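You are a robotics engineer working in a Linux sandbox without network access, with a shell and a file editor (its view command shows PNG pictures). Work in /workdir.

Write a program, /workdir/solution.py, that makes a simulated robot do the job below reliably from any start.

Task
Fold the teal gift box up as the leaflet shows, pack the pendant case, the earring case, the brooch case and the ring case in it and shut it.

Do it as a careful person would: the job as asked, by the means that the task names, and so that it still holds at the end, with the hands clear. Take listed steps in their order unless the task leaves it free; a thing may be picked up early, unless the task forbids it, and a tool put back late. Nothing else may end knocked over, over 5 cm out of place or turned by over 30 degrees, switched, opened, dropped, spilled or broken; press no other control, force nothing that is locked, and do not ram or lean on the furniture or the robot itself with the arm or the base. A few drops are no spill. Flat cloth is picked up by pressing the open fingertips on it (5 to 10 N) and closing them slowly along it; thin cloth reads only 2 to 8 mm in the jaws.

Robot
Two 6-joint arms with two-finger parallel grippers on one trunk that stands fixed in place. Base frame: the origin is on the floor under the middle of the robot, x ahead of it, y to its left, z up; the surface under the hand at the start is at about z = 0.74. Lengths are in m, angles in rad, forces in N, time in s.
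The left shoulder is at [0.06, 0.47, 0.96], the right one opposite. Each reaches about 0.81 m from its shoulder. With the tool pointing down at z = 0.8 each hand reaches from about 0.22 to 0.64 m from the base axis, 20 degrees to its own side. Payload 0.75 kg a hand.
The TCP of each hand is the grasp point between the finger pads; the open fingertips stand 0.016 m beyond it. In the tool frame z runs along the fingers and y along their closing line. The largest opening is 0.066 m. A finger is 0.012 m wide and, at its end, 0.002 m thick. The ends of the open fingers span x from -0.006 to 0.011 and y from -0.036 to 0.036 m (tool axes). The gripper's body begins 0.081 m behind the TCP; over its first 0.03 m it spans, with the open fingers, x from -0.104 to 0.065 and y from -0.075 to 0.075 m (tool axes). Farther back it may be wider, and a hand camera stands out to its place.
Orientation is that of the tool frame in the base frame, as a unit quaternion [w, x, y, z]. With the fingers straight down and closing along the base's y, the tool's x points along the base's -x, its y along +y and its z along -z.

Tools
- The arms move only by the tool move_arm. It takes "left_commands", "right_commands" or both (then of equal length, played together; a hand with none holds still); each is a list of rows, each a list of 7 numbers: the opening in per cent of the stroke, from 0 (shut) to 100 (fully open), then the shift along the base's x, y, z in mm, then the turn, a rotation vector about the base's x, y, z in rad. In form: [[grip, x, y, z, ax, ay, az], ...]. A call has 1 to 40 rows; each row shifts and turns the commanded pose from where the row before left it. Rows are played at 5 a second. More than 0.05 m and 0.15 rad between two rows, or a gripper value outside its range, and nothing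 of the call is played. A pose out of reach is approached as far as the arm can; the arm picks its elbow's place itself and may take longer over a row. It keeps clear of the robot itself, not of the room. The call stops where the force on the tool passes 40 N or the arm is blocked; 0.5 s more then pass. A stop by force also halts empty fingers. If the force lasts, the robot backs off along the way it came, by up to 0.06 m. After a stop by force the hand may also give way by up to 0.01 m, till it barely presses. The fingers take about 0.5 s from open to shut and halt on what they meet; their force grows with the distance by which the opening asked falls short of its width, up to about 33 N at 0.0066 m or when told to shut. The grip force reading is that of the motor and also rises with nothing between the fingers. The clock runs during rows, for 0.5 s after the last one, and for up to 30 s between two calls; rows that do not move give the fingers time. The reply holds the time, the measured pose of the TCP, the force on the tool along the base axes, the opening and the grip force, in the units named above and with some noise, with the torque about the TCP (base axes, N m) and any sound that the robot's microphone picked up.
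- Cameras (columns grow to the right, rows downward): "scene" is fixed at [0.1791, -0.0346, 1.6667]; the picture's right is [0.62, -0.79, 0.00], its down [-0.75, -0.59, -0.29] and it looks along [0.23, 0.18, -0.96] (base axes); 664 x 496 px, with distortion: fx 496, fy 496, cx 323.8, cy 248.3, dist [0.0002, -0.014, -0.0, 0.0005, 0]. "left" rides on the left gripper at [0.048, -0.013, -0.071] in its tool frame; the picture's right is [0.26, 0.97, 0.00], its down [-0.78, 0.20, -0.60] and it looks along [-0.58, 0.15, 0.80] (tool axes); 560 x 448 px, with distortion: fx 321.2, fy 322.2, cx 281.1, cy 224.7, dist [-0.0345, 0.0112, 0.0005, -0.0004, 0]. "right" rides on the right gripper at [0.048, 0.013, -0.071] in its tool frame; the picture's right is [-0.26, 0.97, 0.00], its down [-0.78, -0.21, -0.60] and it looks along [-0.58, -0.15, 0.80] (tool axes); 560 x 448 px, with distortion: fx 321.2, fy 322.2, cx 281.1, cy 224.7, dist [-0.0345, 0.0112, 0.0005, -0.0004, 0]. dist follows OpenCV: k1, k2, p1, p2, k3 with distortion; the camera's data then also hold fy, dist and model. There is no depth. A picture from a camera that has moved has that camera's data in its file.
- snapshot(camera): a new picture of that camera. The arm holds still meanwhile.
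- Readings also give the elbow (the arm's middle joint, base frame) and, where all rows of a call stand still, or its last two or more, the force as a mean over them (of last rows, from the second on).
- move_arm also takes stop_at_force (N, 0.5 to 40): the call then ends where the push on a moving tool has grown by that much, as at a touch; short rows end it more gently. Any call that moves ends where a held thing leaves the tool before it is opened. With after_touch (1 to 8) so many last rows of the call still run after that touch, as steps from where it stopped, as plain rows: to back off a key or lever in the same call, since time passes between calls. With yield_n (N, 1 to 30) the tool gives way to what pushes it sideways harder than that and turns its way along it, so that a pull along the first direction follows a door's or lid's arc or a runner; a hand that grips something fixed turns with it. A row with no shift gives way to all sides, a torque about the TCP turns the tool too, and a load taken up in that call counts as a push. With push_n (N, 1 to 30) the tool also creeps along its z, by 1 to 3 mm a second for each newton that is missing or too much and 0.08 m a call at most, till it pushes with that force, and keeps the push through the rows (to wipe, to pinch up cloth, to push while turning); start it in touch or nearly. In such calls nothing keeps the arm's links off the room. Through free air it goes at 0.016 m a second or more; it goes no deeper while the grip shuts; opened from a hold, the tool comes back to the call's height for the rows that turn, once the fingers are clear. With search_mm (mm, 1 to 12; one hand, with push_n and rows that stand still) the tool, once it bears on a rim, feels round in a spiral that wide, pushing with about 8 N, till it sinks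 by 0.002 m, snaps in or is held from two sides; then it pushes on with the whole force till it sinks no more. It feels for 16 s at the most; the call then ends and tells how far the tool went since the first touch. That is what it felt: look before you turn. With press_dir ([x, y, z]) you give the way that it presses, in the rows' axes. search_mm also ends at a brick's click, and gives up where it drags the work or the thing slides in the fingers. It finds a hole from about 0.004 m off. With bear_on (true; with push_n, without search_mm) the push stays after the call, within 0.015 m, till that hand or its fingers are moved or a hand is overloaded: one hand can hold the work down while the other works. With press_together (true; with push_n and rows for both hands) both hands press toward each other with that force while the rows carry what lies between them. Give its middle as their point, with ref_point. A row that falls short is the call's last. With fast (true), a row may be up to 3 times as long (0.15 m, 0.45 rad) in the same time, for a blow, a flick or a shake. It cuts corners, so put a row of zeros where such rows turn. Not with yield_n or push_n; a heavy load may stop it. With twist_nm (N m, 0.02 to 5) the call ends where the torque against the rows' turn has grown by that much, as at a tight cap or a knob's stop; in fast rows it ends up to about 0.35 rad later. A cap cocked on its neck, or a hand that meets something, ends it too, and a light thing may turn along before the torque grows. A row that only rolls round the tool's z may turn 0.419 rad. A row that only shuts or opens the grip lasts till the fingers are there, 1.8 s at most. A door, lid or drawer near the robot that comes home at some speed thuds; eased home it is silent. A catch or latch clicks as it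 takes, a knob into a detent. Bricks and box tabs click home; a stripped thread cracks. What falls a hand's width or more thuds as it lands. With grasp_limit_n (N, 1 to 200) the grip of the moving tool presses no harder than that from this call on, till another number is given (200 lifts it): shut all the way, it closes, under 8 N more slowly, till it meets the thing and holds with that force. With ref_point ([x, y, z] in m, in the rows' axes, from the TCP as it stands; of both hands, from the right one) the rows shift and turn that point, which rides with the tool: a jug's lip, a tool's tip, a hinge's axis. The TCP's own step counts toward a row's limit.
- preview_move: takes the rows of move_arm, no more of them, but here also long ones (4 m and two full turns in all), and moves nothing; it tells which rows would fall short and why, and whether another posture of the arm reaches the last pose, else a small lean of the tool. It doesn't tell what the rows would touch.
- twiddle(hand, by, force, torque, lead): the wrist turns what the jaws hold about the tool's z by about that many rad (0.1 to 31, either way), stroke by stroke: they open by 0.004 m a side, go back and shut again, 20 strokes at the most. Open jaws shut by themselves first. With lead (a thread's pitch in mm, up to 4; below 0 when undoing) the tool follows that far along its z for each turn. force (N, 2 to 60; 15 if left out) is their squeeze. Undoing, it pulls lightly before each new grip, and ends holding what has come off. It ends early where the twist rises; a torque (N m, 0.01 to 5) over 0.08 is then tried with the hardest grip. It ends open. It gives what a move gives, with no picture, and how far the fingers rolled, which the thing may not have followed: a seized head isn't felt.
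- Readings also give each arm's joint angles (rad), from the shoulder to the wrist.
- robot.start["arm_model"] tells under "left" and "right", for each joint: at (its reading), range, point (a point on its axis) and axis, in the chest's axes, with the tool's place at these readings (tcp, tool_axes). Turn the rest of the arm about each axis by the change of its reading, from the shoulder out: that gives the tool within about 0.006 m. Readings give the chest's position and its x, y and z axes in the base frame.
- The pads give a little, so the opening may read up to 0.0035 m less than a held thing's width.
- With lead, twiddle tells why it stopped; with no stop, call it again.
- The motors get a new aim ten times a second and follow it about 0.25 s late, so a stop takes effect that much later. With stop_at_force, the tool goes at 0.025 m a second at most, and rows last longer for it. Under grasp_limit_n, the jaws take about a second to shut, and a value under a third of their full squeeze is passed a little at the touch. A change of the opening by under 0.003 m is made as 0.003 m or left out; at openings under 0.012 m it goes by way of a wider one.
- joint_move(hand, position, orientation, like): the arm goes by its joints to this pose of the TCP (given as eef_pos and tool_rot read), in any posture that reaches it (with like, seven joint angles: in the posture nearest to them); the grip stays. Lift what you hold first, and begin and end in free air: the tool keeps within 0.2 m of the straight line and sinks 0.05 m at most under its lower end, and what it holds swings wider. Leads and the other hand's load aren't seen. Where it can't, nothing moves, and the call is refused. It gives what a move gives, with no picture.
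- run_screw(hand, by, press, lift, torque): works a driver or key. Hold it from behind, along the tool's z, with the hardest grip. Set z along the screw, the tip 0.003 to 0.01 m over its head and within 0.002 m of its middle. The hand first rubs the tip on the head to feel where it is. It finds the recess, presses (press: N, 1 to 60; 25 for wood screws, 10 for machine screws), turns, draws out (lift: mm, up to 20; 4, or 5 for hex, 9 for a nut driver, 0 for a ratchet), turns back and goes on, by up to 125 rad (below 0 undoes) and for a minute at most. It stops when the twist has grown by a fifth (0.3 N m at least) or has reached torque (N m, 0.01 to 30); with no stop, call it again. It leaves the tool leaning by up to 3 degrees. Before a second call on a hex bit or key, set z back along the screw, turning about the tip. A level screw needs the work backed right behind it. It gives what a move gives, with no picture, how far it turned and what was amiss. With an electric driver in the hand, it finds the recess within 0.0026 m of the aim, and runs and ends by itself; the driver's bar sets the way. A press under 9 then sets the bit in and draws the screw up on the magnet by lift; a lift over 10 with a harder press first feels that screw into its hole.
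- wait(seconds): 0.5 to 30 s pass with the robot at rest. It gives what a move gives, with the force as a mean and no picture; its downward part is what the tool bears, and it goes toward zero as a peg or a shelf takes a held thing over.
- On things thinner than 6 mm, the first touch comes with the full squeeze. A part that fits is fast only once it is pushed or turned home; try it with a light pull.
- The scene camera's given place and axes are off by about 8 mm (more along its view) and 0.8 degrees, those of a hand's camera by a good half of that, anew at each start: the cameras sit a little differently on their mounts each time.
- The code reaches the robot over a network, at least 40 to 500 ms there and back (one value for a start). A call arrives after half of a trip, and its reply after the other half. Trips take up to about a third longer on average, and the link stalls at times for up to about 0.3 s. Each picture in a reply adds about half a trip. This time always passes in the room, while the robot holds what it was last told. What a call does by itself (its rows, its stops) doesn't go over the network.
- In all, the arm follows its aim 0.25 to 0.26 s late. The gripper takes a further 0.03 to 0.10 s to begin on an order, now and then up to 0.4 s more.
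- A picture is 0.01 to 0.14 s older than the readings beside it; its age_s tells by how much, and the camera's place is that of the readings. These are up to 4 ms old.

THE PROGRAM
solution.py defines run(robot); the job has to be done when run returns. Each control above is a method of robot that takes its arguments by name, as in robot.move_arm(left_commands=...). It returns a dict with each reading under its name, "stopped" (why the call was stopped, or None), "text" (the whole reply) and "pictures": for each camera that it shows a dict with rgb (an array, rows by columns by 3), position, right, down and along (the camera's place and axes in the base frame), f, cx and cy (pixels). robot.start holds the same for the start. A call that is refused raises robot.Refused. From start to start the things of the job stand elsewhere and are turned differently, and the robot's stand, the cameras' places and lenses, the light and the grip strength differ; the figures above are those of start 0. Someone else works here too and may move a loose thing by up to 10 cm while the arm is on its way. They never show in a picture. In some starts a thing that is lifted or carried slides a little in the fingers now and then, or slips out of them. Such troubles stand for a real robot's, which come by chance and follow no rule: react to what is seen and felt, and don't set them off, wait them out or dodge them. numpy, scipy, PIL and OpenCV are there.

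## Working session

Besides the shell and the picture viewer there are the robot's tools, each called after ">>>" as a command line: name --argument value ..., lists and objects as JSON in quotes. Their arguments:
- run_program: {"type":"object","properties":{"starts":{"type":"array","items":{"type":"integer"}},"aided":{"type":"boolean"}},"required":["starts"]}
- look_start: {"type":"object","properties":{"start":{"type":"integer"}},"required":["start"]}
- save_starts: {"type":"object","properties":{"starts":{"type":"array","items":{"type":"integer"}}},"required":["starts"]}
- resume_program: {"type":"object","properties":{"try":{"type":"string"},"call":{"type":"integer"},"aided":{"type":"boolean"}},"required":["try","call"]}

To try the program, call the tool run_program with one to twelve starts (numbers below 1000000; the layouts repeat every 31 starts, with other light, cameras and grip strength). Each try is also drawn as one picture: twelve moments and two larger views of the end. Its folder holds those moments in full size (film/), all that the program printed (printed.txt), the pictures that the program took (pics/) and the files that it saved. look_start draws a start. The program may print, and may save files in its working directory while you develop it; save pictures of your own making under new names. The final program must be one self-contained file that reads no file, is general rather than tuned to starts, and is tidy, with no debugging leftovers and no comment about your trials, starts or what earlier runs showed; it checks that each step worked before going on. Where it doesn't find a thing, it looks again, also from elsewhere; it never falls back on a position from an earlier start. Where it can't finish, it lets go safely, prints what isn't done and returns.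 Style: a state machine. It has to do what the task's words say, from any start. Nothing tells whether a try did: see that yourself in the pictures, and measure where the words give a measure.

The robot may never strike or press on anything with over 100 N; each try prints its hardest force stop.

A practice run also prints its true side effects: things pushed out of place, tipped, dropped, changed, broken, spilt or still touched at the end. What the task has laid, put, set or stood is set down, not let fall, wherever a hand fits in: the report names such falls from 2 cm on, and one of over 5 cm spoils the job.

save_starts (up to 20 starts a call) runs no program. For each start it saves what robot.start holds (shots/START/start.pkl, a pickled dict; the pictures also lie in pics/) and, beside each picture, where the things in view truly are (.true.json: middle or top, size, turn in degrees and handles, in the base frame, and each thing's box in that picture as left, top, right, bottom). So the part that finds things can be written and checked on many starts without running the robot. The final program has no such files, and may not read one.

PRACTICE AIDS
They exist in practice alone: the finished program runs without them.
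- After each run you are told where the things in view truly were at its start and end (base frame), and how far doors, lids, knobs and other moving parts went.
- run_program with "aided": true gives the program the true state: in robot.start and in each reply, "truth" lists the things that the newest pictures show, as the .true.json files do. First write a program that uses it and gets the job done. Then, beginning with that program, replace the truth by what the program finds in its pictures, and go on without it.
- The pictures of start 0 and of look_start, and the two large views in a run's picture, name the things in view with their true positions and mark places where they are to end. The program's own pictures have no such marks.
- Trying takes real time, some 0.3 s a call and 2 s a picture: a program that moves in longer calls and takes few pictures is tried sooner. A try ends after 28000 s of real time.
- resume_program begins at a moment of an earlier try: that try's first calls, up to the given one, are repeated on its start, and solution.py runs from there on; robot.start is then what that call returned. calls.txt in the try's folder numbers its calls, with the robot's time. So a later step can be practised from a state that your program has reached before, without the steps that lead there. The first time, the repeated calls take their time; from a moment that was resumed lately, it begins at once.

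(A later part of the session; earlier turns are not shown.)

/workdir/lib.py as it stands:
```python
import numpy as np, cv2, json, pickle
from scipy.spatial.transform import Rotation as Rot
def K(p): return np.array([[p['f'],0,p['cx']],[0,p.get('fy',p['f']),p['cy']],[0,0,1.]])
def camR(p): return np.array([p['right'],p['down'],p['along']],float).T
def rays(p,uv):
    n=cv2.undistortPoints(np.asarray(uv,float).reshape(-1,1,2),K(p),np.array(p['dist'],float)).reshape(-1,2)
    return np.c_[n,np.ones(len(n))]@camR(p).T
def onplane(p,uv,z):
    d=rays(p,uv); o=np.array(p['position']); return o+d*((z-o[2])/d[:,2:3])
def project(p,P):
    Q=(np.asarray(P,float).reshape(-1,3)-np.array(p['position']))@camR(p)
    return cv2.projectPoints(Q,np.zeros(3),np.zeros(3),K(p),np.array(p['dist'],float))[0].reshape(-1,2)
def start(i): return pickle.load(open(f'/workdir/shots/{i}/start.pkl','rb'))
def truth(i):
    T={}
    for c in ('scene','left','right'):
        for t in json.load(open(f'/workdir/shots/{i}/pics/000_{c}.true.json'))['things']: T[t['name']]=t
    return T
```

View /workdir/v/a.png

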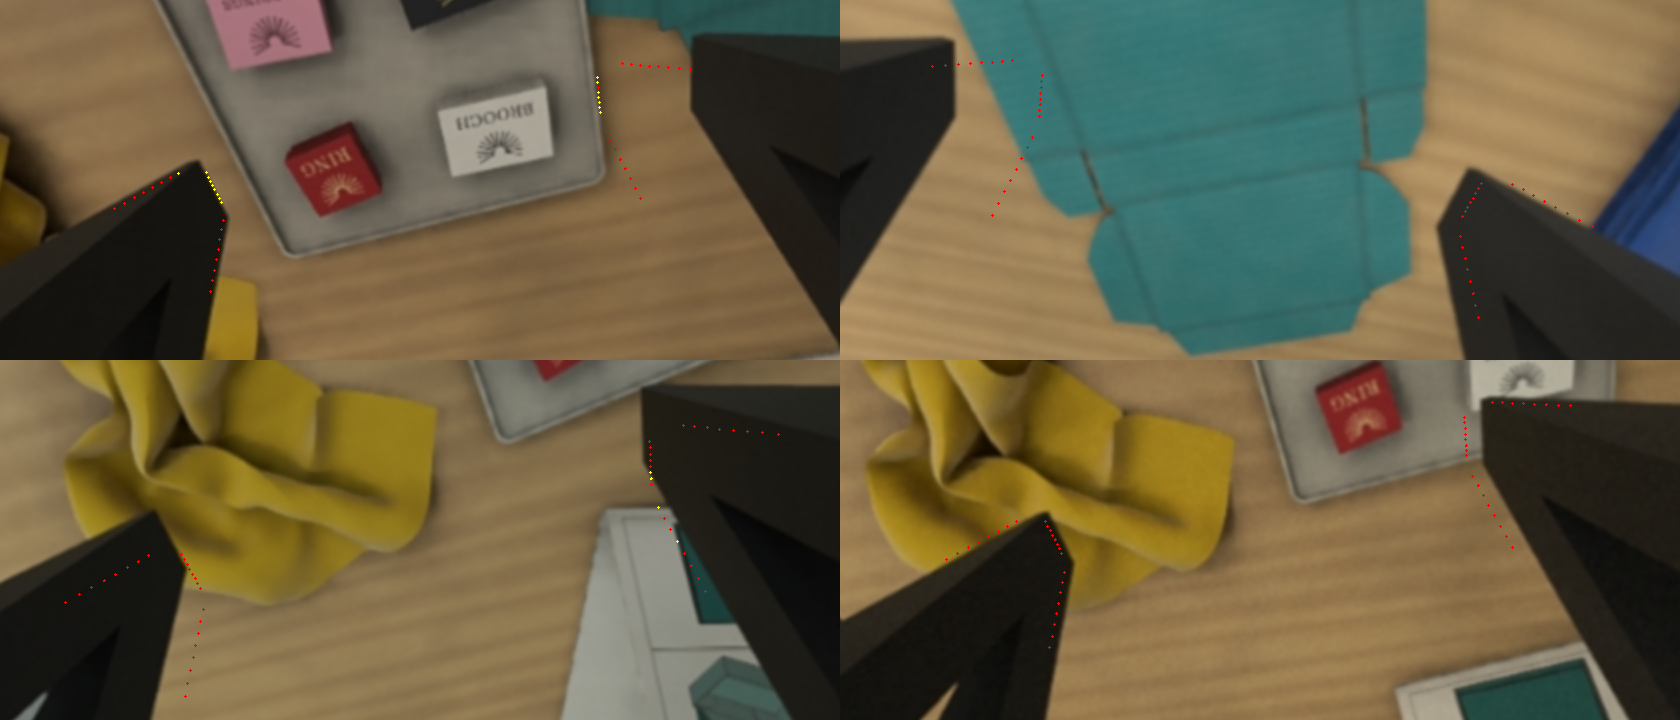

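```bash
cd /workdir && ls -la . src v runs | head -100 && cat src/a_geom.py
```

```text
.:
total 88
drwxr-xr-x  8 agent agent 4096 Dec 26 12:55 .
drwxr-xr-x 22 root  root  4096 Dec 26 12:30 ..
-rw-r--r--  1 agent agent  931 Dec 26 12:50 an_fric.py
-rw-r--r--  1 agent agent 2288 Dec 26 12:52 calib_arm.py
-rw-r--r--  1 agent agent 4937 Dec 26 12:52 calib_shape.py
-rw-r--r--  1 agent agent 1431 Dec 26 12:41 dev0.py
-rw-r--r--  1 agent agent 2090 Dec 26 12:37 kin.py
-rw-r--r--  1 agent agent  971 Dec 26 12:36 lib.py
-rw-r--r--  1 agent agent  896 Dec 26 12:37 mont.py
drwxr-xr-x  2 agent agent 4096 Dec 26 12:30 pics
drwxr-xr-x 11 agent agent 4096 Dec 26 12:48 runs
drwxr-xr-x 33 agent agent 4096 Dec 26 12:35 shots
-rw-r--r--  1 agent agent 5066 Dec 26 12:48 solution.py
drwxr-xr-x  2 agent agent 4096 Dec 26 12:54 src
drwxr-xr-x  3 agent agent 4096 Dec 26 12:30 start0
-rw-r--r--  1 agent agent 1545 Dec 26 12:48 t.py
-rw-r--r--  1 agent agent  789 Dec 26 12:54 t1.py
-rw-r--r--  1 agent agent 1672 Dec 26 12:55 t2.py
-rw-r--r--  1 agent agent  978 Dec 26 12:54 tv.py
drwxr-xr-x  2 agent agent 4096 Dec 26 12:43 v

runs:
total 44
drwxr-xr-x 11 agent agent 4096 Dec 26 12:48 .
drwxr-xr-x  8 agent agent 4096 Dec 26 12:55 ..
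drwxr-xr-x  4 agent agent 4096 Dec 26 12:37 003_start0
drwxr-xr-x  4 agent agent 4096 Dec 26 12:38 004_start0
drwxr-xr-x  4 agent agent 4096 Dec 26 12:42 005_start0
drwxr-xr-x  4 agent agent 4096 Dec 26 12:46 006_start0
drwxr-xr-x  4 agent agent 4096 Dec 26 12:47 007_start1
drwxr-xr-x  4 agent agent 4096 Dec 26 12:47 007_start2
drwxr-xr-x  4 agent agent 4096 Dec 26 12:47 007_start33
drwxr-xr-x  4 agent agent 4096 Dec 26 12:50 008_start1
drwxr-xr-x  4 agent agent 4096 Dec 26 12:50 008_start33

src:
total 36
drwxr-xr-x 2 agent agent  4096 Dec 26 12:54 .
drwxr-xr-x 8 agent agent  4096 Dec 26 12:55 ..
-rw-r--r-- 1 agent agent 11561 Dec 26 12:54 a_geom.py
-rw-r--r-- 1 agent agent 15883 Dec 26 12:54 b_vision.py

v:
total 10340
drwxr-xr-x 2 agent agent    4096 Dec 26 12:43 .
drwxr-xr-x 8 agent agent    4096 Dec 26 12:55 ..
-rw-r--r-- 1 agent agent  988425 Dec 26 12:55 a.png
-rw-r--r-- 1 agent agent    8993 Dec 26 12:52 cal.pkl
-rw-r--r-- 1 agent agent 3073025 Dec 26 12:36 m0.png
-rw-r--r-- 1 agent agent 3063623 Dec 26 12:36 m12.png
-rw-r--r-- 1 agent agent 1867975 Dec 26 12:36 m24.png
-rw-r--r-- 1 agent agent 1563995 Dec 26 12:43 top.png
import cv2
import numpy as np
from scipy.ndimage import map_coordinates
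from scipy.spatial.transform import Rotation

MM = 0.001
DEG = np.pi / 180
TABLE_Z = 0.74
EX, EY, EZ = np.eye(3)


# ---------------------------------------------------------------- rigid frames

def unit(v):
    v = np.asarray(v, float)
    return v / np.linalg.norm(v, axis=-1, keepdims=True)


def turn(rotvec):
    return cv2.Rodrigues(np.asarray(rotvec, float))[0]


def rotvec_of(rot):
    return Rotation.from_matrix(rot).as_rotvec()


def frame(rot=None, pos=(0, 0, 0)):
    out = np.eye(4)
    if rot is not None:
        out[:3, :3] = rot
    out[:3, 3] = pos
    return out


def inverse(pose):
    return frame(pose[:3, :3].T, -pose[:3, :3].T @ pose[:3, 3])


def carry(pose, points):
    return np.asarray(points, float) @ pose[:3, :3].T + pose[:3, 3]


def swing(point, rotvec):
    """The motion that turns about an axis through a point."""
    rot = turn(rotvec)
    return frame(rot, point - rot @ point)


def shifted(pose, shift):
    return frame(pose[:3, :3], pose[:3, 3] + shift)


def between(a, b, share):
    rot = turn(share * rotvec_of(b[:3, :3] @ a[:3, :3].T)) @ a[:3, :3]
    return frame(rot, a[:3, 3] + share * (b[:3, 3] - a[:3, 3]))


def gap(a, b):
    """Distance and angle from one pose to another."""
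    return np.linalg.norm(b[:3, 3] - a[:3, 3]), np.linalg.norm(rotvec_of(b[:3, :3] @ a[:3, :3].T))


def wrap(angle):
    return (angle + np.pi) % (2 * np.pi) - np.pi


# ---------------------------------------------------------------- the arms

class Chain:
    """Kinematics of one arm, with the small errors that set it apart from its readings.

    The errors are: six joint offsets, a shift of the shoulder, two link lengths and two sags.
    """

    ERRORS = np.array([0.03] * 6 + [0.003] * 3 + [0.001] * 2 + [0.0005] * 2)
    UPPER = np.array([0.05955, 0.0, 0.3])
    FORE, HAND = 0.3, 0.1998
    LOW = np.array([-3.054, -1.815, 0.035, -3.054, -1.832, -3.054])
    HIGH = np.array([3.054, 1.221, 3.106, 3.054, 2.199, 3.054])

    def __init__(self, side):
        self.sign = -1 if side == "left" else 1
        self.shoulder = np.array([0.06, -0.47 * self.sign, 0.96])

    def links(self, q, errors=None):
        """The tool's pose, the joints' axes and a point on each of them."""
        shoulder, upper, fore, s = self.shoulder, self.UPPER, self.FORE, self.sign
        if errors is not None:
            q = q + errors[:6]
            q[1:3] += errors[11:13] * self.weight_torques(q)
            shoulder, upper, fore = shoulder + errors[6:9], upper + errors[9] * EZ, fore + errors[10]
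        waist = turn(s * q[0] * EZ)
        elbow = shoulder + waist @ turn(q[1] * EY) @ upper
        arm = waist @ turn((q[1] + q[2]) * EY)
        wrist = elbow + fore * arm[:, 2]
        rolled = arm @ turn(s * q[3] * EZ)
        tool = rolled @ turn(q[4] * EY) @ turn(s * q[5] * EZ)
        axes = np.array([s * EZ, waist[:, 1], waist[:, 1], s * arm[:, 2], rolled[:, 1], s * tool[:, 2]])
        points = np.array([shoulder, shoulder, elbow, wrist, wrist, wrist])
        return frame(tool, wrist + self.HAND * tool[:, 2]), axes, points

    def pose(self, q, errors=None):
        return self.links(q, errors)[0]

    def weight_torques(self, q):
        """Roughly what the arm's own weight puts on shoulder and elbow, in N m."""
        upper = 0.05955 * np.cos(q[1]) + 0.3 * np.sin(q[1])
        slope = q[1] + q[2]
        hand = np.sin(slope) * np.cos(q[4]) + np.cos(slope) * np.sin(q[4]) * np.cos(q[3])
        elbow = 3.6 * np.sin(slope) + 0.58 * hand
        return np.array([21.2 * upper + elbow, elbow])

    def joints(self, pose, errors=None):
        """The joint readings at which the tool has this pose, or None if it is out of reach."""
        q = self._solve(pose)
        aim = pose
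        for _ in range(3 if errors is not None else 0):
            if q is None:
                break
            aim = aim @ inverse(self.pose(q, errors)) @ pose
            q = self._solve(aim)
        return q

    def _solve(self, pose):
        wrist = pose[:3, 3] - self.HAND * pose[:3, 2] - self.shoulder
        upper, crank = np.linalg.norm(self.UPPER), np.arctan2(self.UPPER[0], self.UPPER[2])
        cos_bend = (wrist @ wrist - upper ** 2 - self.FORE ** 2) / (2 * upper * self.FORE)
        if abs(cos_bend) > 1:
            return None
        bend, heading = np.arccos(cos_bend), np.arctan2(wrist[1], wrist[0])
        lean = (np.arctan2(np.hypot(wrist[0], wrist[1]), wrist[2])
                - np.arctan2(self.FORE * np.sin(bend), upper + self.FORE * cos_bend))
        rest = (turn(heading * EZ) @ turn((lean + bend) * EY)).T @ pose[:3, :3]
        s = self.sign
        return np.array([s * heading, lean - crank, bend + crank, s * np.arctan2(rest[1, 2], rest[0, 2]),
                         np.arccos(np.clip(rest[2, 2], -1, 1)), s * np.arctan2(rest[2, 1], -rest[2, 0])])

    def room(self, q):
        """How far a posture is from the joint limits, a stretched elbow and a straight wrist."""
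        if q is None:
            return -1.0
        return min((q - self.LOW).min(), (self.HIGH - q).min(), q[2] - 0.4, q[4] - 0.15)


STROKE = 0.066
TIP = np.array([4.0, 0.0, 16.0]) * MM      # the middle of the shut fingertips in the tool frame


def finger_hull(side, opening):
    """Corners of one finger in the tool frame; side is +1 or -1 along the closing line."""
    rings = [(16, -1, 9, 0, 2), (-36, -22, 21, 5, 23), (-58, -29, 32, 7, 26), (-75, -22, 24, 7, 26)]
    return np.array([(x * MM, side * (opening / 2 + y * MM), z * MM)
                     for z, x0, x1, y0, y1 in rings for x in (x0, x1) for y in (y0, y1)])


def block(x0, x1, y0, y1, z0, z1):
    return np.array([(x, y, z) for x in (x0, x1) for y in (y0, y1) for z in (z0, z1)]) * MM


PALM = [block(-35, 32, -76, 76, -110, -74), block(-32, 32, -30, 30, -200, -110),
        block(-106, -30, -24, 24, -135, -80), block(30, 66, -26, 26, -100, -62)]


# ---------------------------------------------------------------- the box
# Box frame: origin under the middle of the floor, x to the right side, y to the lid, z up.

CARD = 3.0 * MM


class Panel:
    """A flat piece of the blank: its hinge and its convex parts, as they lie before folding.

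    A part is a list of corners in mm, anticlockwise. A third entry marks an edge that is not a cut.
    """

    def __init__(self, parent, pivot, axis, *parts, holes=()):
        self.parent = parent
        self.pivot = np.array([pivot[0] * MM, pivot[1] * MM, CARD / 2])
        self.axis = np.array([axis[0], axis[1], 0.0])
        self.parts, self.holes = parts, holes


def mirrored(part):
    marks = [corner[2:] for corner in part]
    return [(-part[i][0], part[i][1], *marks[i - 1]) for i in reversed(range(len(part)))]


def blank_panels():
    slot = [(29, -64.3), (66, -64.3), (66, -59.6), (29, -59.6)]
    tab = [(32, -155.8), (63, -155.8), (64.5, -152.9, 1), (30.5, -152.9)]
    panels = {
        "floor": Panel(None, (0, 0), (0, 0), [(-86.4, -66.6, 1), (86.4, -66.6, 1), (86.4, 66.6, 1), (-86.4, 66.6, 1)],
                       holes=(slot, mirrored(slot))),
        "front": Panel("floor", (0, -66.6), (-1, 0),
                       [(-86.8, -106.7, 1), (86.8, -106.7), (86.8, -66.6, 1), (-86.8, -66.6)]),
        "top": Panel("front", (0, -106.7), (-1, 0),
                     [(-85, -113.5, 1), (85, -113.5), (85, -106.7, 1), (-85, -106.7)]),
        "inner": Panel("top", (0, -113.5), (-1, 0),
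                       [(-80.6, -152.9), (80.6, -152.9), (83.7, -113.5, 1), (-83.7, -113.5)], tab, mirrored(tab)),
        "back": Panel("floor", (0, 66.6), (1, 0), [(-86.6, 66.6, 1), (86.6, 66.6), (86.6, 106.8, 1), (-86.6, 106.8)]),
        "lid": Panel("back", (0, 106.8), (1, 0),
                     [(-81.8, 106.8, 1), (81.8, 106.8, 1), (81.8, 230.1, 1), (-81.8, 230.1, 1)]),
        "flap": Panel("lid", (0, 230.1), (1, 0), [(-77.3, 230.1, 1), (77.3, 230.1), (65.9, 261.6), (-65.9, 261.6)]),
    }
    side = [(86.4, -66), (126.5, -66), (126.5, 63.2), (86.4, 63.2, 1)]
    front_ear = [(89.5, -116.6), (114.4, -116.6), (124.5, -96.6), (124.5, -63.2, 1), (89.5, -63.2)]
    back_ear = [(89.5, 63.2, 1), (124.5, 63.2), (124.5, 89.8), (114.6, 109.5), (89.5, 109.5)]
    wing = [(81.8, 111), (88, 112.3), (95, 116.5), (102, 124.5), (108.3, 135), (114, 147), (114, 210.6),
            (81.8, 223.2, 1)]
    for name, s, copy in (("right", 1, list), ("left", -1, mirrored)):
        panels[name + " side"] = Panel("floor", (s * 86.4, 0), (0, -s), copy(side))
        panels[name + " front ear"] = Panel(name + " side", (0, -63.2), (-1, 0), copy(front_ear))
        panels[name + " back ear"] = Panel(name + " side", (0, 63.2), (1, 0), copy(back_ear))
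        panels[name + " wing"] = Panel("lid", (s * 81.8, 0), (0, -s), copy(wing))
    return panels


PANELS = blank_panels()
CREASES = [name for name in PANELS if name != "floor"]


def panel_frames(floor, angles):
    """For each panel, the motion from the flat blank to where it is now."""
    frames = {"floor": floor}
    for name in CREASES:
        panel = PANELS[name]
        frames[name] = frames[panel.parent] @ swing(panel.pivot, panel.axis * angles.get(name, 0.0))
    return frames


def hinged_on(name):
    """The creases between the floor and this panel."""
    return [] if name == "floor" else hinged_on(PANELS[name].parent) + [name]


class Solid:
    """A convex slab of the blank as half-spaces, with points along its edges."""

    def __init__(self, panel, part, hole=False):
        self.panel = panel
        self.corners = np.array([corner[:2] for corner in part]) * MM
        ahead = np.roll(self.corners, -1, axis=0) - self.corners
        out = unit(np.c_[ahead[:, 1], -ahead[:, 0], np.zeros(len(part))])
        self.normals = np.r_[[EZ, -EZ], out]
        self.offsets = np.r_[CARD + hole * 1e-4, 0.0, (out[:, :2] * self.corners).sum(axis=1)]
        self.teal = np.array([not hole] * 2 + [len(corner) > 2 for corner in part])
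        self.vertices = np.array([(*corner, z) for z in (0, CARD) for corner in self.corners])
        points, tangents = [], []
        for start, step in zip(self.corners, ahead):
            length = np.linalg.norm(step)
            count = int((length - 3 * MM) / (4 * MM))
            for share in 0.5 + (np.arange(count) - (count - 1) / 2) * 4 * MM / length:
                for z in (CARD,) if hole else (0.0, CARD):
                    points.append((*(start + share * step), z))
                    tangents.append((*(step / length), 0.0))
        self.points, self.tangents = np.reshape(points, (-1, 3)), np.reshape(tangents, (-1, 3))


SOLIDS = ([Solid(name, part) for name, panel in PANELS.items() for part in panel.parts]
          + [Solid("floor", part, hole=True) for part in PANELS["floor"].holes])


def cast(frames, origin, rays):
    """For each ray: the depth of the first hit on the blank, and whether that spot is teal."""
    depth, teal = np.full(len(rays), np.inf), np.zeros(len(rays), bool)
    for solid in SOLIDS:
        pose = frames[solid.panel]
        normals = solid.normals @ pose[:3, :3].T
        slope = rays @ normals.T
        reach = (solid.offsets + normals @ (pose[:3, 3] - origin)) / np.where(abs(slope) < 1e-9, 1e-9, slope)
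        entry = np.where(slope <= -1e-9, reach, -np.inf)
        first = entry.max(axis=1)
        hit = (first < np.where(slope > -1e-9, reach, np.inf).min(axis=1)) & (first > 0) & (first < depth)
        depth[hit], teal[hit] = first[hit], solid.teal[entry[hit].argmax(axis=1)]
    return depth, teal
```

```bash
cd /workdir && cat src/b_vision.py && cat tv.py t1.py t2.py
```

```text
# ---------------------------------------------------------------- pictures

class Picture:
    """A picture with the lens distortion taken out, and the arm's joints when it was taken."""

    def __init__(self, camera, data, joints, openings):
        self.camera, self.joints, self.openings = camera, joints, openings
        self.focal = np.array([data["f"], data.get("fy", data["f"])])
        self.centre = np.array([data["cx"], data["cy"]])
        self.given = frame(np.array([data["right"], data["down"], data["along"]], float).T, data["position"])
        lens = np.array([[self.focal[0], 0, self.centre[0]], [0, self.focal[1], self.centre[1]], [0, 0, 1]])
        self.height, self.width = data["rgb"].shape[:2]
        maps = cv2.initUndistortRectifyMap(lens, np.array(data.get("dist", np.zeros(5)), float), None, lens,
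                                           (self.width, self.height), cv2.CV_32FC1)
        rgb = cv2.remap(np.asarray(data["rgb"], np.float32), *maps, cv2.INTER_LINEAR, borderMode=cv2.BORDER_REPLICATE)
        self.rgb = cv2.GaussianBlur(rgb, (0, 0), 0.7)
        red, green, blue = np.moveaxis(self.rgb, 2, 0)
        self.teal = green - 1.1 * red - np.maximum(0, blue - 1.15 * green)
        self.is_teal = (green > 1.45 * red + 4) & (green > 0.78 * blue) & (blue > 0.6 * green)

    def pixels(self, pose, points):
        """Where points fall in the picture from this camera pose, and their depths."""
        local = carry(inverse(pose), points)
        return local[:, :2] / np.maximum(local[:, 2:], 1e-3) * self.focal + self.centre, local[:, 2]

    def rays(self, pose, pixels):
        """Directions through pixels, scaled to a depth of one."""
        return np.c_[(pixels - self.centre) / self.focal, np.ones(len(pixels))] @ pose[:3, :3].T

    def inside(self, pixels, margin=3):
        return ((pixels > margin) & (pixels < (self.width - 1 - margin, self.height - 1 - margin))).all(axis=1)

    def at(self, image, pixels):
        index = np.clip(np.round(pixels), 0, (self.width - 1, self.height - 1)).astype(int)
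        return image[index[..., 1], index[..., 0]]

    def slopes(self, pose, points, across):
        """How far each point's pixel moves along `across` per metre that the point moves."""
        local = carry(inverse(pose), points)
        weighed = across * self.focal / local[:, 2:]
        return np.c_[weighed, -(weighed * local[:, :2]).sum(axis=1) / local[:, 2]] @ pose[:3, :3].T

    def falling_edges(self, image, pixels, across, reach, least):
        """Where the image falls most steeply along `across`, near each pixel, and if it does at all."""
        steps = np.arange(-np.ceil(reach.max()) - 1.5, np.ceil(reach.max()) + 1.6, 0.5)
        spots = pixels[:, None] + steps[None, :, None] * across[:, None]
        profile = map_coordinates(image, [spots[..., 1], spots[..., 0]], order=1, mode="nearest")
        fall, steps = profile[:, :-4] - profile[:, 4:], steps[2:-2]
        peak = (fall[:, 1:-1] >= fall[:, :-2]) & (fall[:, 1:-1] > fall[:, 2:])
        off = abs(steps[1:-1]) / reach[:, None]
        merit = np.where(peak & (off <= 1), np.sqrt(np.maximum(fall[:, 1:-1], 0)) * (1 - 0.6 * off), 0)
        best, row = merit.argmax(axis=1) + 1, np.arange(len(pixels))
        before, top, after = fall[row, best - 1], fall[row, best], fall[row, best + 1]
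        offset = steps[best] + 0.25 * np.clip((before - after) / np.minimum(before - 2 * top + after, -1e-3), -1, 1)
        return offset, (merit.max(axis=1) > 0) & (top > least)


# ---------------------------------------------------------------- what is believed of the world

class Belief:
    """A joint estimate of the arms' and cameras' errors and of the box's place and creases."""

    MOUNT = np.array([0.004] * 3 + [0.007] * 3)
    SCENE = np.array([0.01] * 3 + [0.015] * 3)
    JITTER = np.array([0.0002] * 3 + [0.001] * 3)
    # Lines on a fingertip's outline: a point, a direction, a length and the way into the finger.
    TIP_LINES = [((1.0, 0.0, 16.0), (1, 0, 0), 6, (0, 0.7, -0.7)),
                 ((-1.8, 0.2, 14.0), (-0.38, 0.09, -1), 14, (0.7, 0.7, 0)),
                 ((9.5, 2.8, 14.0), (0.23, 0.41, -1), 14, (-0.7, -0.7, 0))]

    def __init__(self):
        self.chains = {side: Chain(side) for side in ("left", "right")}
        blocks = [("left", Chain.ERRORS), ("right", Chain.ERRORS), ("left camera", self.MOUNT),
                  ("right camera", self.MOUNT), ("scene camera", self.SCENE), ("jitter", self.JITTER),
                  ("place", [0.02, 0.02, 0.1]), ("lift", [1e-4, 3e-4, 3e-4]), ("creases", [1e-3] * len(CREASES))]
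        ends = np.cumsum([len(spread) for _, spread in blocks])
        self.part = {name: np.arange(end - len(spread), end) for (name, spread), end in zip(blocks, ends)}
        self.part.update({name: self.part["creases"][i:i + 1] for i, name in enumerate(CREASES)})
        self.mean = np.zeros(ends[-1])
        self.cov = np.diag(np.concatenate([spread for _, spread in blocks]) ** 2)

    def __getitem__(self, name):
        return self.mean[self.part[name]]

    def angle(self, name):
        return float(self[name][0])

    def spread(self, name):
        return np.sqrt(np.diag(self.cov)[self.part[name]])

    def guess(self, name, value, spread):
        """Forget what was known of one part."""
        index = self.part[name]
        self.cov[index, :] = self.cov[:, index] = 0
        self.mean[index], self.cov[index, index] = value, np.square(spread)

    def loosen(self, name, spread):
        self.cov[self.part[name], self.part[name]] += np.square(spread)

    def box(self):
        (x, y, yaw), (z, pitch, roll) = self["place"], self["lift"]
        return frame(turn([pitch, roll, 0]) @ turn(yaw * EZ), (x, y, TABLE_Z + z))

    def angles(self):
        return dict(zip(CREASES, self["creases"]))

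    def frames(self):
        return panel_frames(self.box(), self.angles())

    def tool(self, side, q):
        return self.chains[side].pose(q, self[side])

    def camera(self, picture):
        pose, side = picture.given, picture.camera
        error, jitter = self[side + " camera"], self["jitter"]
        if side != "scene":
            q = picture.joints[side]
            pose = self.tool(side, q) @ inverse(self.chains[side].pose(q)) @ pose
        return pose @ frame(turn(error[3:] + jitter[3:]), error[:3] + jitter[:3])

    def _twists(self, pose_of, names):
        """How a pose moves with each of these parts: rows of (shift at the origin, turn)."""
        twists, base = np.zeros((len(self.mean), 6)), inverse(pose_of())
        for i in np.concatenate([self.part[name] for name in names]):
            self.mean[i] += 1e-6
            step = (pose_of() @ base - np.eye(4)) / 1e-6
            self.mean[i] -= 1e-6
            twists[i] = (*step[:3, 3], step[2, 1], step[0, 2], step[1, 0])
        return twists

    def hidden_by_robot(self, picture, pose, margin):
        """The pixels that the hands and arms may cover."""
        mask = np.zeros((picture.height, picture.width), np.uint8)
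        for side, q in picture.joints.items():
            tool, _, points = self.chains[side].links(q, self[side])
            hulls = [carry(tool, finger_hull(s, picture.openings[side])) for s in (1, -1)]
            if side != picture.camera:
                cube = block(-35, 35, -35, 35, -35, 35)
                hulls += [carry(tool, part) for part in PALM]
                hulls += [np.r_[points[i] + cube, points[i + 1] + cube] for i in (1, 2)]
            for hull in hulls:
                dense = (hull[:, None, None] + np.linspace(0, 1, 5)[:, None] * (hull - hull[:, None])[:, :, None])
                pixels, depth = picture.pixels(pose, dense.reshape(-1, 3))
                if (depth > 0.012).sum() > 2:
                    outline = cv2.convexHull(np.clip(pixels[depth > 0.012], -9000, 9000).astype(np.int32))
                    cv2.fillConvexPoly(mask, outline, 1)
        return cv2.dilate(mask, np.ones((2 * margin + 1,) * 2, np.uint8)) > 0

    def box_edges(self, picture, hidden):
        """The borders of teal that should show in a picture, and how they move with the estimate."""
        pose, frames = self.camera(picture), self.frames()
        points = np.concatenate([carry(frames[s.panel], s.points) for s in SOLIDS])
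        tangents = np.concatenate([s.tangents @ frames[s.panel][:3, :3].T for s in SOLIDS])
        owners = np.concatenate([[s.panel] * len(s.points) for s in SOLIDS])
        pixels, depth = picture.pixels(pose, points)
        keep = np.flatnonzero((depth > 0.02) & picture.inside(pixels) & ~picture.at(hidden, pixels))
        points, owners, pixels, depth = points[keep], owners[keep], pixels[keep], depth[keep]
        along = picture.pixels(pose, points + MM * tangents[keep])[0] - pixels + 1e-9
        across = unit(along[:, ::-1] * (1, -1))
        (near, behind), (far, ahead) = (cast(frames, pose[:3, 3], picture.rays(pose, pixels + s * across))
                                        for s in (-0.3, 0.3))
        nearest = np.minimum(near, far)
        keep = (behind != ahead) & (abs(nearest - depth) < 2.5 * MM)
        across[ahead] *= -1
        points, owners, pixels, across = points[keep], owners[keep], pixels[keep], across[keep]
        slopes = picture.slopes(pose, points, across)
        screws = np.c_[slopes, np.cross(points, slopes)]
        moving = ["jitter", picture.camera + " camera"] + [picture.camera] * (picture.camera != "scene")
        twists = self._twists(self.box, ["place", "lift"]) - self._twists(lambda: self.camera(picture), moving)
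        jacobian = screws @ twists.T
        for name in CREASES:
            hinge = frames[name]
            axis, pivot = hinge[:3, :3] @ PANELS[name].axis, carry(hinge, PANELS[name].pivot)
            borne = np.isin(owners, [other for other in CREASES if name in hinged_on(other)])
            jacobian[:, self.part[name][0]] = borne * (screws @ np.r_[np.cross(pivot, axis), axis])
        return pixels, across, jacobian, owners

    def tip_edges(self, picture):
        """The outline of the camera's own fingertips, in the form that box_edges gives."""
        side, pose = picture.camera, self.camera(picture)
        tool = self.tool(side, picture.joints[side])
        rows = []
        for s in (1, -1):
            flip, root = np.array([1, s, 1]), s * picture.openings[side] / 2 * EY
            for start, way, length, inward in self.TIP_LINES:
                for step in np.linspace(0, length, 8):
                    point = root + (start + step * unit(way)) * flip * MM
                    rows.append([point, point + unit(way) * flip * MM, point + np.array(inward) * flip * MM])
        points = carry(tool, rows)
        pixels, ahead, within = (picture.pixels(pose, points[:, i])[0] for i in range(3))
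        across = unit((ahead - pixels)[:, ::-1] * (1, -1))
        across *= np.sign(((within - pixels) * across).sum(axis=1))[:, None]
        slopes = picture.slopes(pose, points[:, 0], across)
        twists = self._twists(lambda: self.camera(picture), [side + " camera"])
        return pixels, across, -np.c_[slopes, np.cross(points[:, 0], slopes)] @ twists.T, np.full(len(pixels), "tips")

    def _fit(self, picture, image, edges, least, noise, rounds):
        """Pull the estimate onto the picture's edges. Returns owner and miss, in px, of each edge point."""
        prior, known = self.mean.copy(), np.linalg.inv(self.cov)
        doubt, information = self.cov, known
        for i in range(rounds):
            pixels, across, jacobian, owners = edges()
            if len(pixels) < 8:
                self.mean = prior
                return owners, np.full(len(owners), np.inf)
            sway = np.sqrt(np.einsum("ij,jk,ik->i", jacobian, self.cov, jacobian)) * 0.6 ** i
            sway = np.maximum(sway, np.sqrt(np.einsum("ij,jk,ik->i", jacobian, doubt, jacobian)))
            reach = np.clip(2.5 * sway + 2, 2.5, 35)
            offset, found = picture.falling_edges(image, pixels, across, reach, least)
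            step = np.zeros(len(prior))
            for softness in (0.6, 0.4, 0.25, 0.2):
                miss = (offset - jacobian @ step) / np.maximum(softness * reach, 0.6)
                weight = found / (1 + miss ** 2) ** 1.5 / (noise * np.maximum(1, reach / 6)) ** 2
                information = known + jacobian.T @ (jacobian * weight[:, None])
                step = np.linalg.solve(information, jacobian.T @ (weight * offset) + known @ (prior - self.mean))
            self.mean = self.mean + step
            doubt = np.linalg.inv(information)
        self.cov = (doubt + doubt.T) / 2
        return owners, np.where(found, abs(offset - jacobian @ step), np.inf)

    def fit_tips(self, picture):
        """Learn from the fingertips how the hand's camera sits. Returns the share of them found."""
        self.guess("jitter", 0, self.JITTER)
        light = 40 * np.log(picture.rgb.sum(axis=2) + 30)
        _, miss = self._fit(picture, light, lambda: self.tip_edges(picture), 4, 1.0, 8)
        return np.mean(miss < 1.2)

    def fit_box(self, picture, rounds=8):
        """Learn from the box's edges. Returns for each panel how many edge points fit and were due."""
        self.guess("jitter", 0, self.JITTER)
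        hidden = self.hidden_by_robot(picture, self.camera(picture), 7)
        level = np.median(picture.teal[picture.is_teal]) if picture.is_teal.any() else 30
        owners, miss = self._fit(picture, picture.teal, lambda: self.box_edges(picture, hidden), 0.12 * level, 0.9,
                                 rounds)
        return {name: (int((miss[owners == name] < 1.3).sum()), int((owners == name).sum())) for name in PANELS}

    def touched(self, side, q, point, height):
        """Learn that a point of the tool frame was at this height."""
        twists = self._twists(lambda: self.tool(side, q), [side])
        spot = carry(self.tool(side, q), point)
        row = twists @ np.r_[EZ, np.cross(spot, EZ)]
        gain = self.cov @ row / (row @ self.cov @ row + (0.4 * MM) ** 2)
        self.mean = self.mean + gain * (height - spot[2])
        self.cov = self.cov - np.outer(gain, row @ self.cov)


def find_blank(belief, pictures):
    """The flat blank's place (x, y, yaw) from the teal in some pictures, and how well it fits (0 to 1)."""
    cell = 5 * MM
    xs, ys = np.meshgrid(np.arange(-0.1, 0.95, cell), np.arange(-0.5, 0.8, cell))
    ground = np.c_[xs.ravel(), ys.ravel(), np.full(xs.size, TABLE_Z + CARD)]
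    votes, looks = np.zeros(xs.size), np.zeros(xs.size)
    for picture in pictures:
        pose = belief.camera(picture)
        pixels, depth = picture.pixels(pose, ground)
        teal = picture.at(picture.is_teal, pixels)
        dark = picture.at(picture.rgb.max(axis=2), pixels) < 0.45 * np.percentile(picture.rgb.max(axis=2), 75)
        seen = (depth > 0.05) & picture.inside(pixels) & (teal | ~dark)
        seen &= ~picture.at(belief.hidden_by_robot(picture, pose, 4), pixels)
        votes += seen * np.where(teal, 1.0, -1.0)
        looks += seen
    evidence = (votes / np.maximum(looks, 1)).reshape(xs.shape).astype(np.float32)
    half, best = 58, (-np.inf, None)
    for yaw in np.arange(0, 360, 3) * DEG:
        shape = np.zeros((2 * half + 1,) * 2, np.uint8)
        for solid in SOLIDS:
            corners = solid.corners @ turn(yaw * EZ)[:2, :2].T / cell + half
            cv2.fillConvexPoly(shape, np.round(corners * 16).astype(np.int32), 1, shift=4)
        template = 2.0 * shape - cv2.dilate(shape, np.ones((5, 5), np.uint8))
        match = cv2.matchTemplate(evidence, template.astype(np.float32), cv2.TM_CCORR) / abs(template).sum()
        row, column = np.unravel_index(match.argmax(), match.shape)
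        if match[row, column] > best[0]:
            best = match[row, column], np.array([xs[0, column + half], ys[row + half, 0], wrap(yaw)])
    return best[1], best[0]
import pickle, time, json
for f in ('a_geom','b_vision'): exec(open(f'/workdir/src/{f}.py').read())
np.set_printoptions(precision=2,suppress=True,linewidth=200)
def readq(B,r):
    J={}
    for h in ('left','right'):
        w,x,y,z=r[h+'_tool_rot']; J[h]=B.chains[h].joints(frame(Rotation.from_quat([x,y,z,w]).as_matrix(),r[h+'_eef_pos']))
    return J,{h:r[h+'_gripper_width'] for h in J}
def draw(B,p,tips=False,scale=1):
    im=np.ascontiguousarray(p.rgb[...,::-1].clip(0,255).astype(np.uint8)); im=cv2.resize(im,None,fx=scale,fy=scale,interpolation=cv2.INTER_CUBIC)
    hid=B.hidden_by_robot(p,B.camera(p),7)
    px,ac,_,_=B.tip_edges(p) if tips else B.box_edges(p,hid)
    if len(px):
        off,ok=p.falling_edges(40*np.log(p.rgb.sum(2)+30) if tips else p.teal,px,ac,np.full(len(px),2.5),4)
        for u,o,k in zip(px,off,ok): cv2.circle(im,tuple(np.round(((u+0.5)*scale-0.5)*16).astype(int)),16,(0,255,255) if k and abs(o)<1.3 else (0,0,255),-1,shift=4)
    return im
from tv import *
import lib
res=[]
for i in range(31):
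    s=lib.start(i); B=Belief(); J,O=readq(B,s); P={c:Picture(c,s['pictures'][c],J,O) for c in s['pictures']}
    t=time.time(); pl,sc=find_blank(B,P.values()); t1=time.time()-t
    T=lib.truth(i)['teal gift box']; tr=np.r_[T['centre'][:2],T['yaw']*DEG]
    f=[B.fit_tips(P[h]) for h in ('left','right')]
    B.guess('place',pl,[0.015,0.015,0.06]); t=time.time(); o=[]
    for c in ('scene','left','right'):
        r=B.fit_box(P[c]); o.append('%d/%d'%tuple(np.sum(list(r.values()),0)))
    e=lambda p:np.r_[(p-tr)[:2]*1000,wrap(p[2]-tr[2])/DEG]
    print(i,'%.2f'%sc,e(pl),e(B['place']),np.array(f),o,'%.1f %.1f'%(t1,time.time()-t))
    res.append(np.r_[B['left camera'],B['right camera']]*1000)
print(np.median(res,0),np.std(res,0))
from tv import *
import lib
from scipy.optimize import least_squares
data=[]
for i in range(31):
    s=lib.start(i); B=Belief(); J,O=readq(B,s)
    for h in ('left','right'): data.append((h,Picture(h,s['pictures'][h],J,O)))
def setp(v):
    Belief.TIP_LINES=[((1.0,0.0+v[0],16.0),(1,v[1],0),6,(0,0.7,-0.7)),((-1.8+v[2],0.2+v[3],14.0),(-0.38+v[4],0.09+v[5],-1),14,(0.7,0.7,0)),((9.5+v[6],2.8+v[7],14.0),(0.23+v[8],0.41+v[9],-1),14,(-0.7,-0.7,0))]
v=np.zeros(10)
for it in range(4):
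    setp(v); rows=[]; F=[]; M=[]
    for h,p in data:
        B=Belief(); F.append(B.fit_tips(p)); px,ac,Jm,_=B.tip_edges(p); M.append(B[h+' camera']*1000)
        off,ok=p.falling_edges(40*np.log(p.rgb.sum(2)+30),px,ac,np.full(len(px),4.),4)
        Jv=[]
        for k in range(10):
            w=v.copy(); w[k]+=1e-3; setp(w); Jv.append(((B.tip_edges(p)[0]-px)*ac).sum(1)/1e-3)
        setp(v); Jv=np.array(Jv).T; Jm=Jm[:,B.part[h+' camera']]
        r=off+Jm@B[h+' camera']
        if F[-1]>0.5:
            C=Jm[ok]@np.diag(Belief.MOUNT**2)@Jm[ok].T+np.diag(0.4**2+off[ok]**2); W=np.linalg.inv(np.linalg.cholesky(C)); rows.append(np.c_[W@Jv[ok],W@r[ok]])
    A=np.vstack(rows); sig=np.array([1,.02,1,1,.1,.05,1,1,.1,.1])
    v=v+np.linalg.solve(A[:,:10].T@A[:,:10]+np.diag(1/sig**2),A[:,:10].T@A[:,10]-v/sig**2)
    print(np.round(v,3).tolist(),np.mean(F),np.sort(F)[:6]); M=np.array(M); print(np.median(M[::2],0),np.median(M[1::2],0),M.std(0))
setp(v); print(Belief.TIP_LINES)
ims=[]
for k in np.argsort(F)[[0,1,2,30]]:
    h,p=data[k]; B=Belief(); B.fit_tips(p); ims.append(draw(B,p,True,2)[200:560,160:1000])
cv2.imwrite('v/a.png',np.vstack([np.hstack(ims[:2]),np.hstack(ims[2:])]))
```

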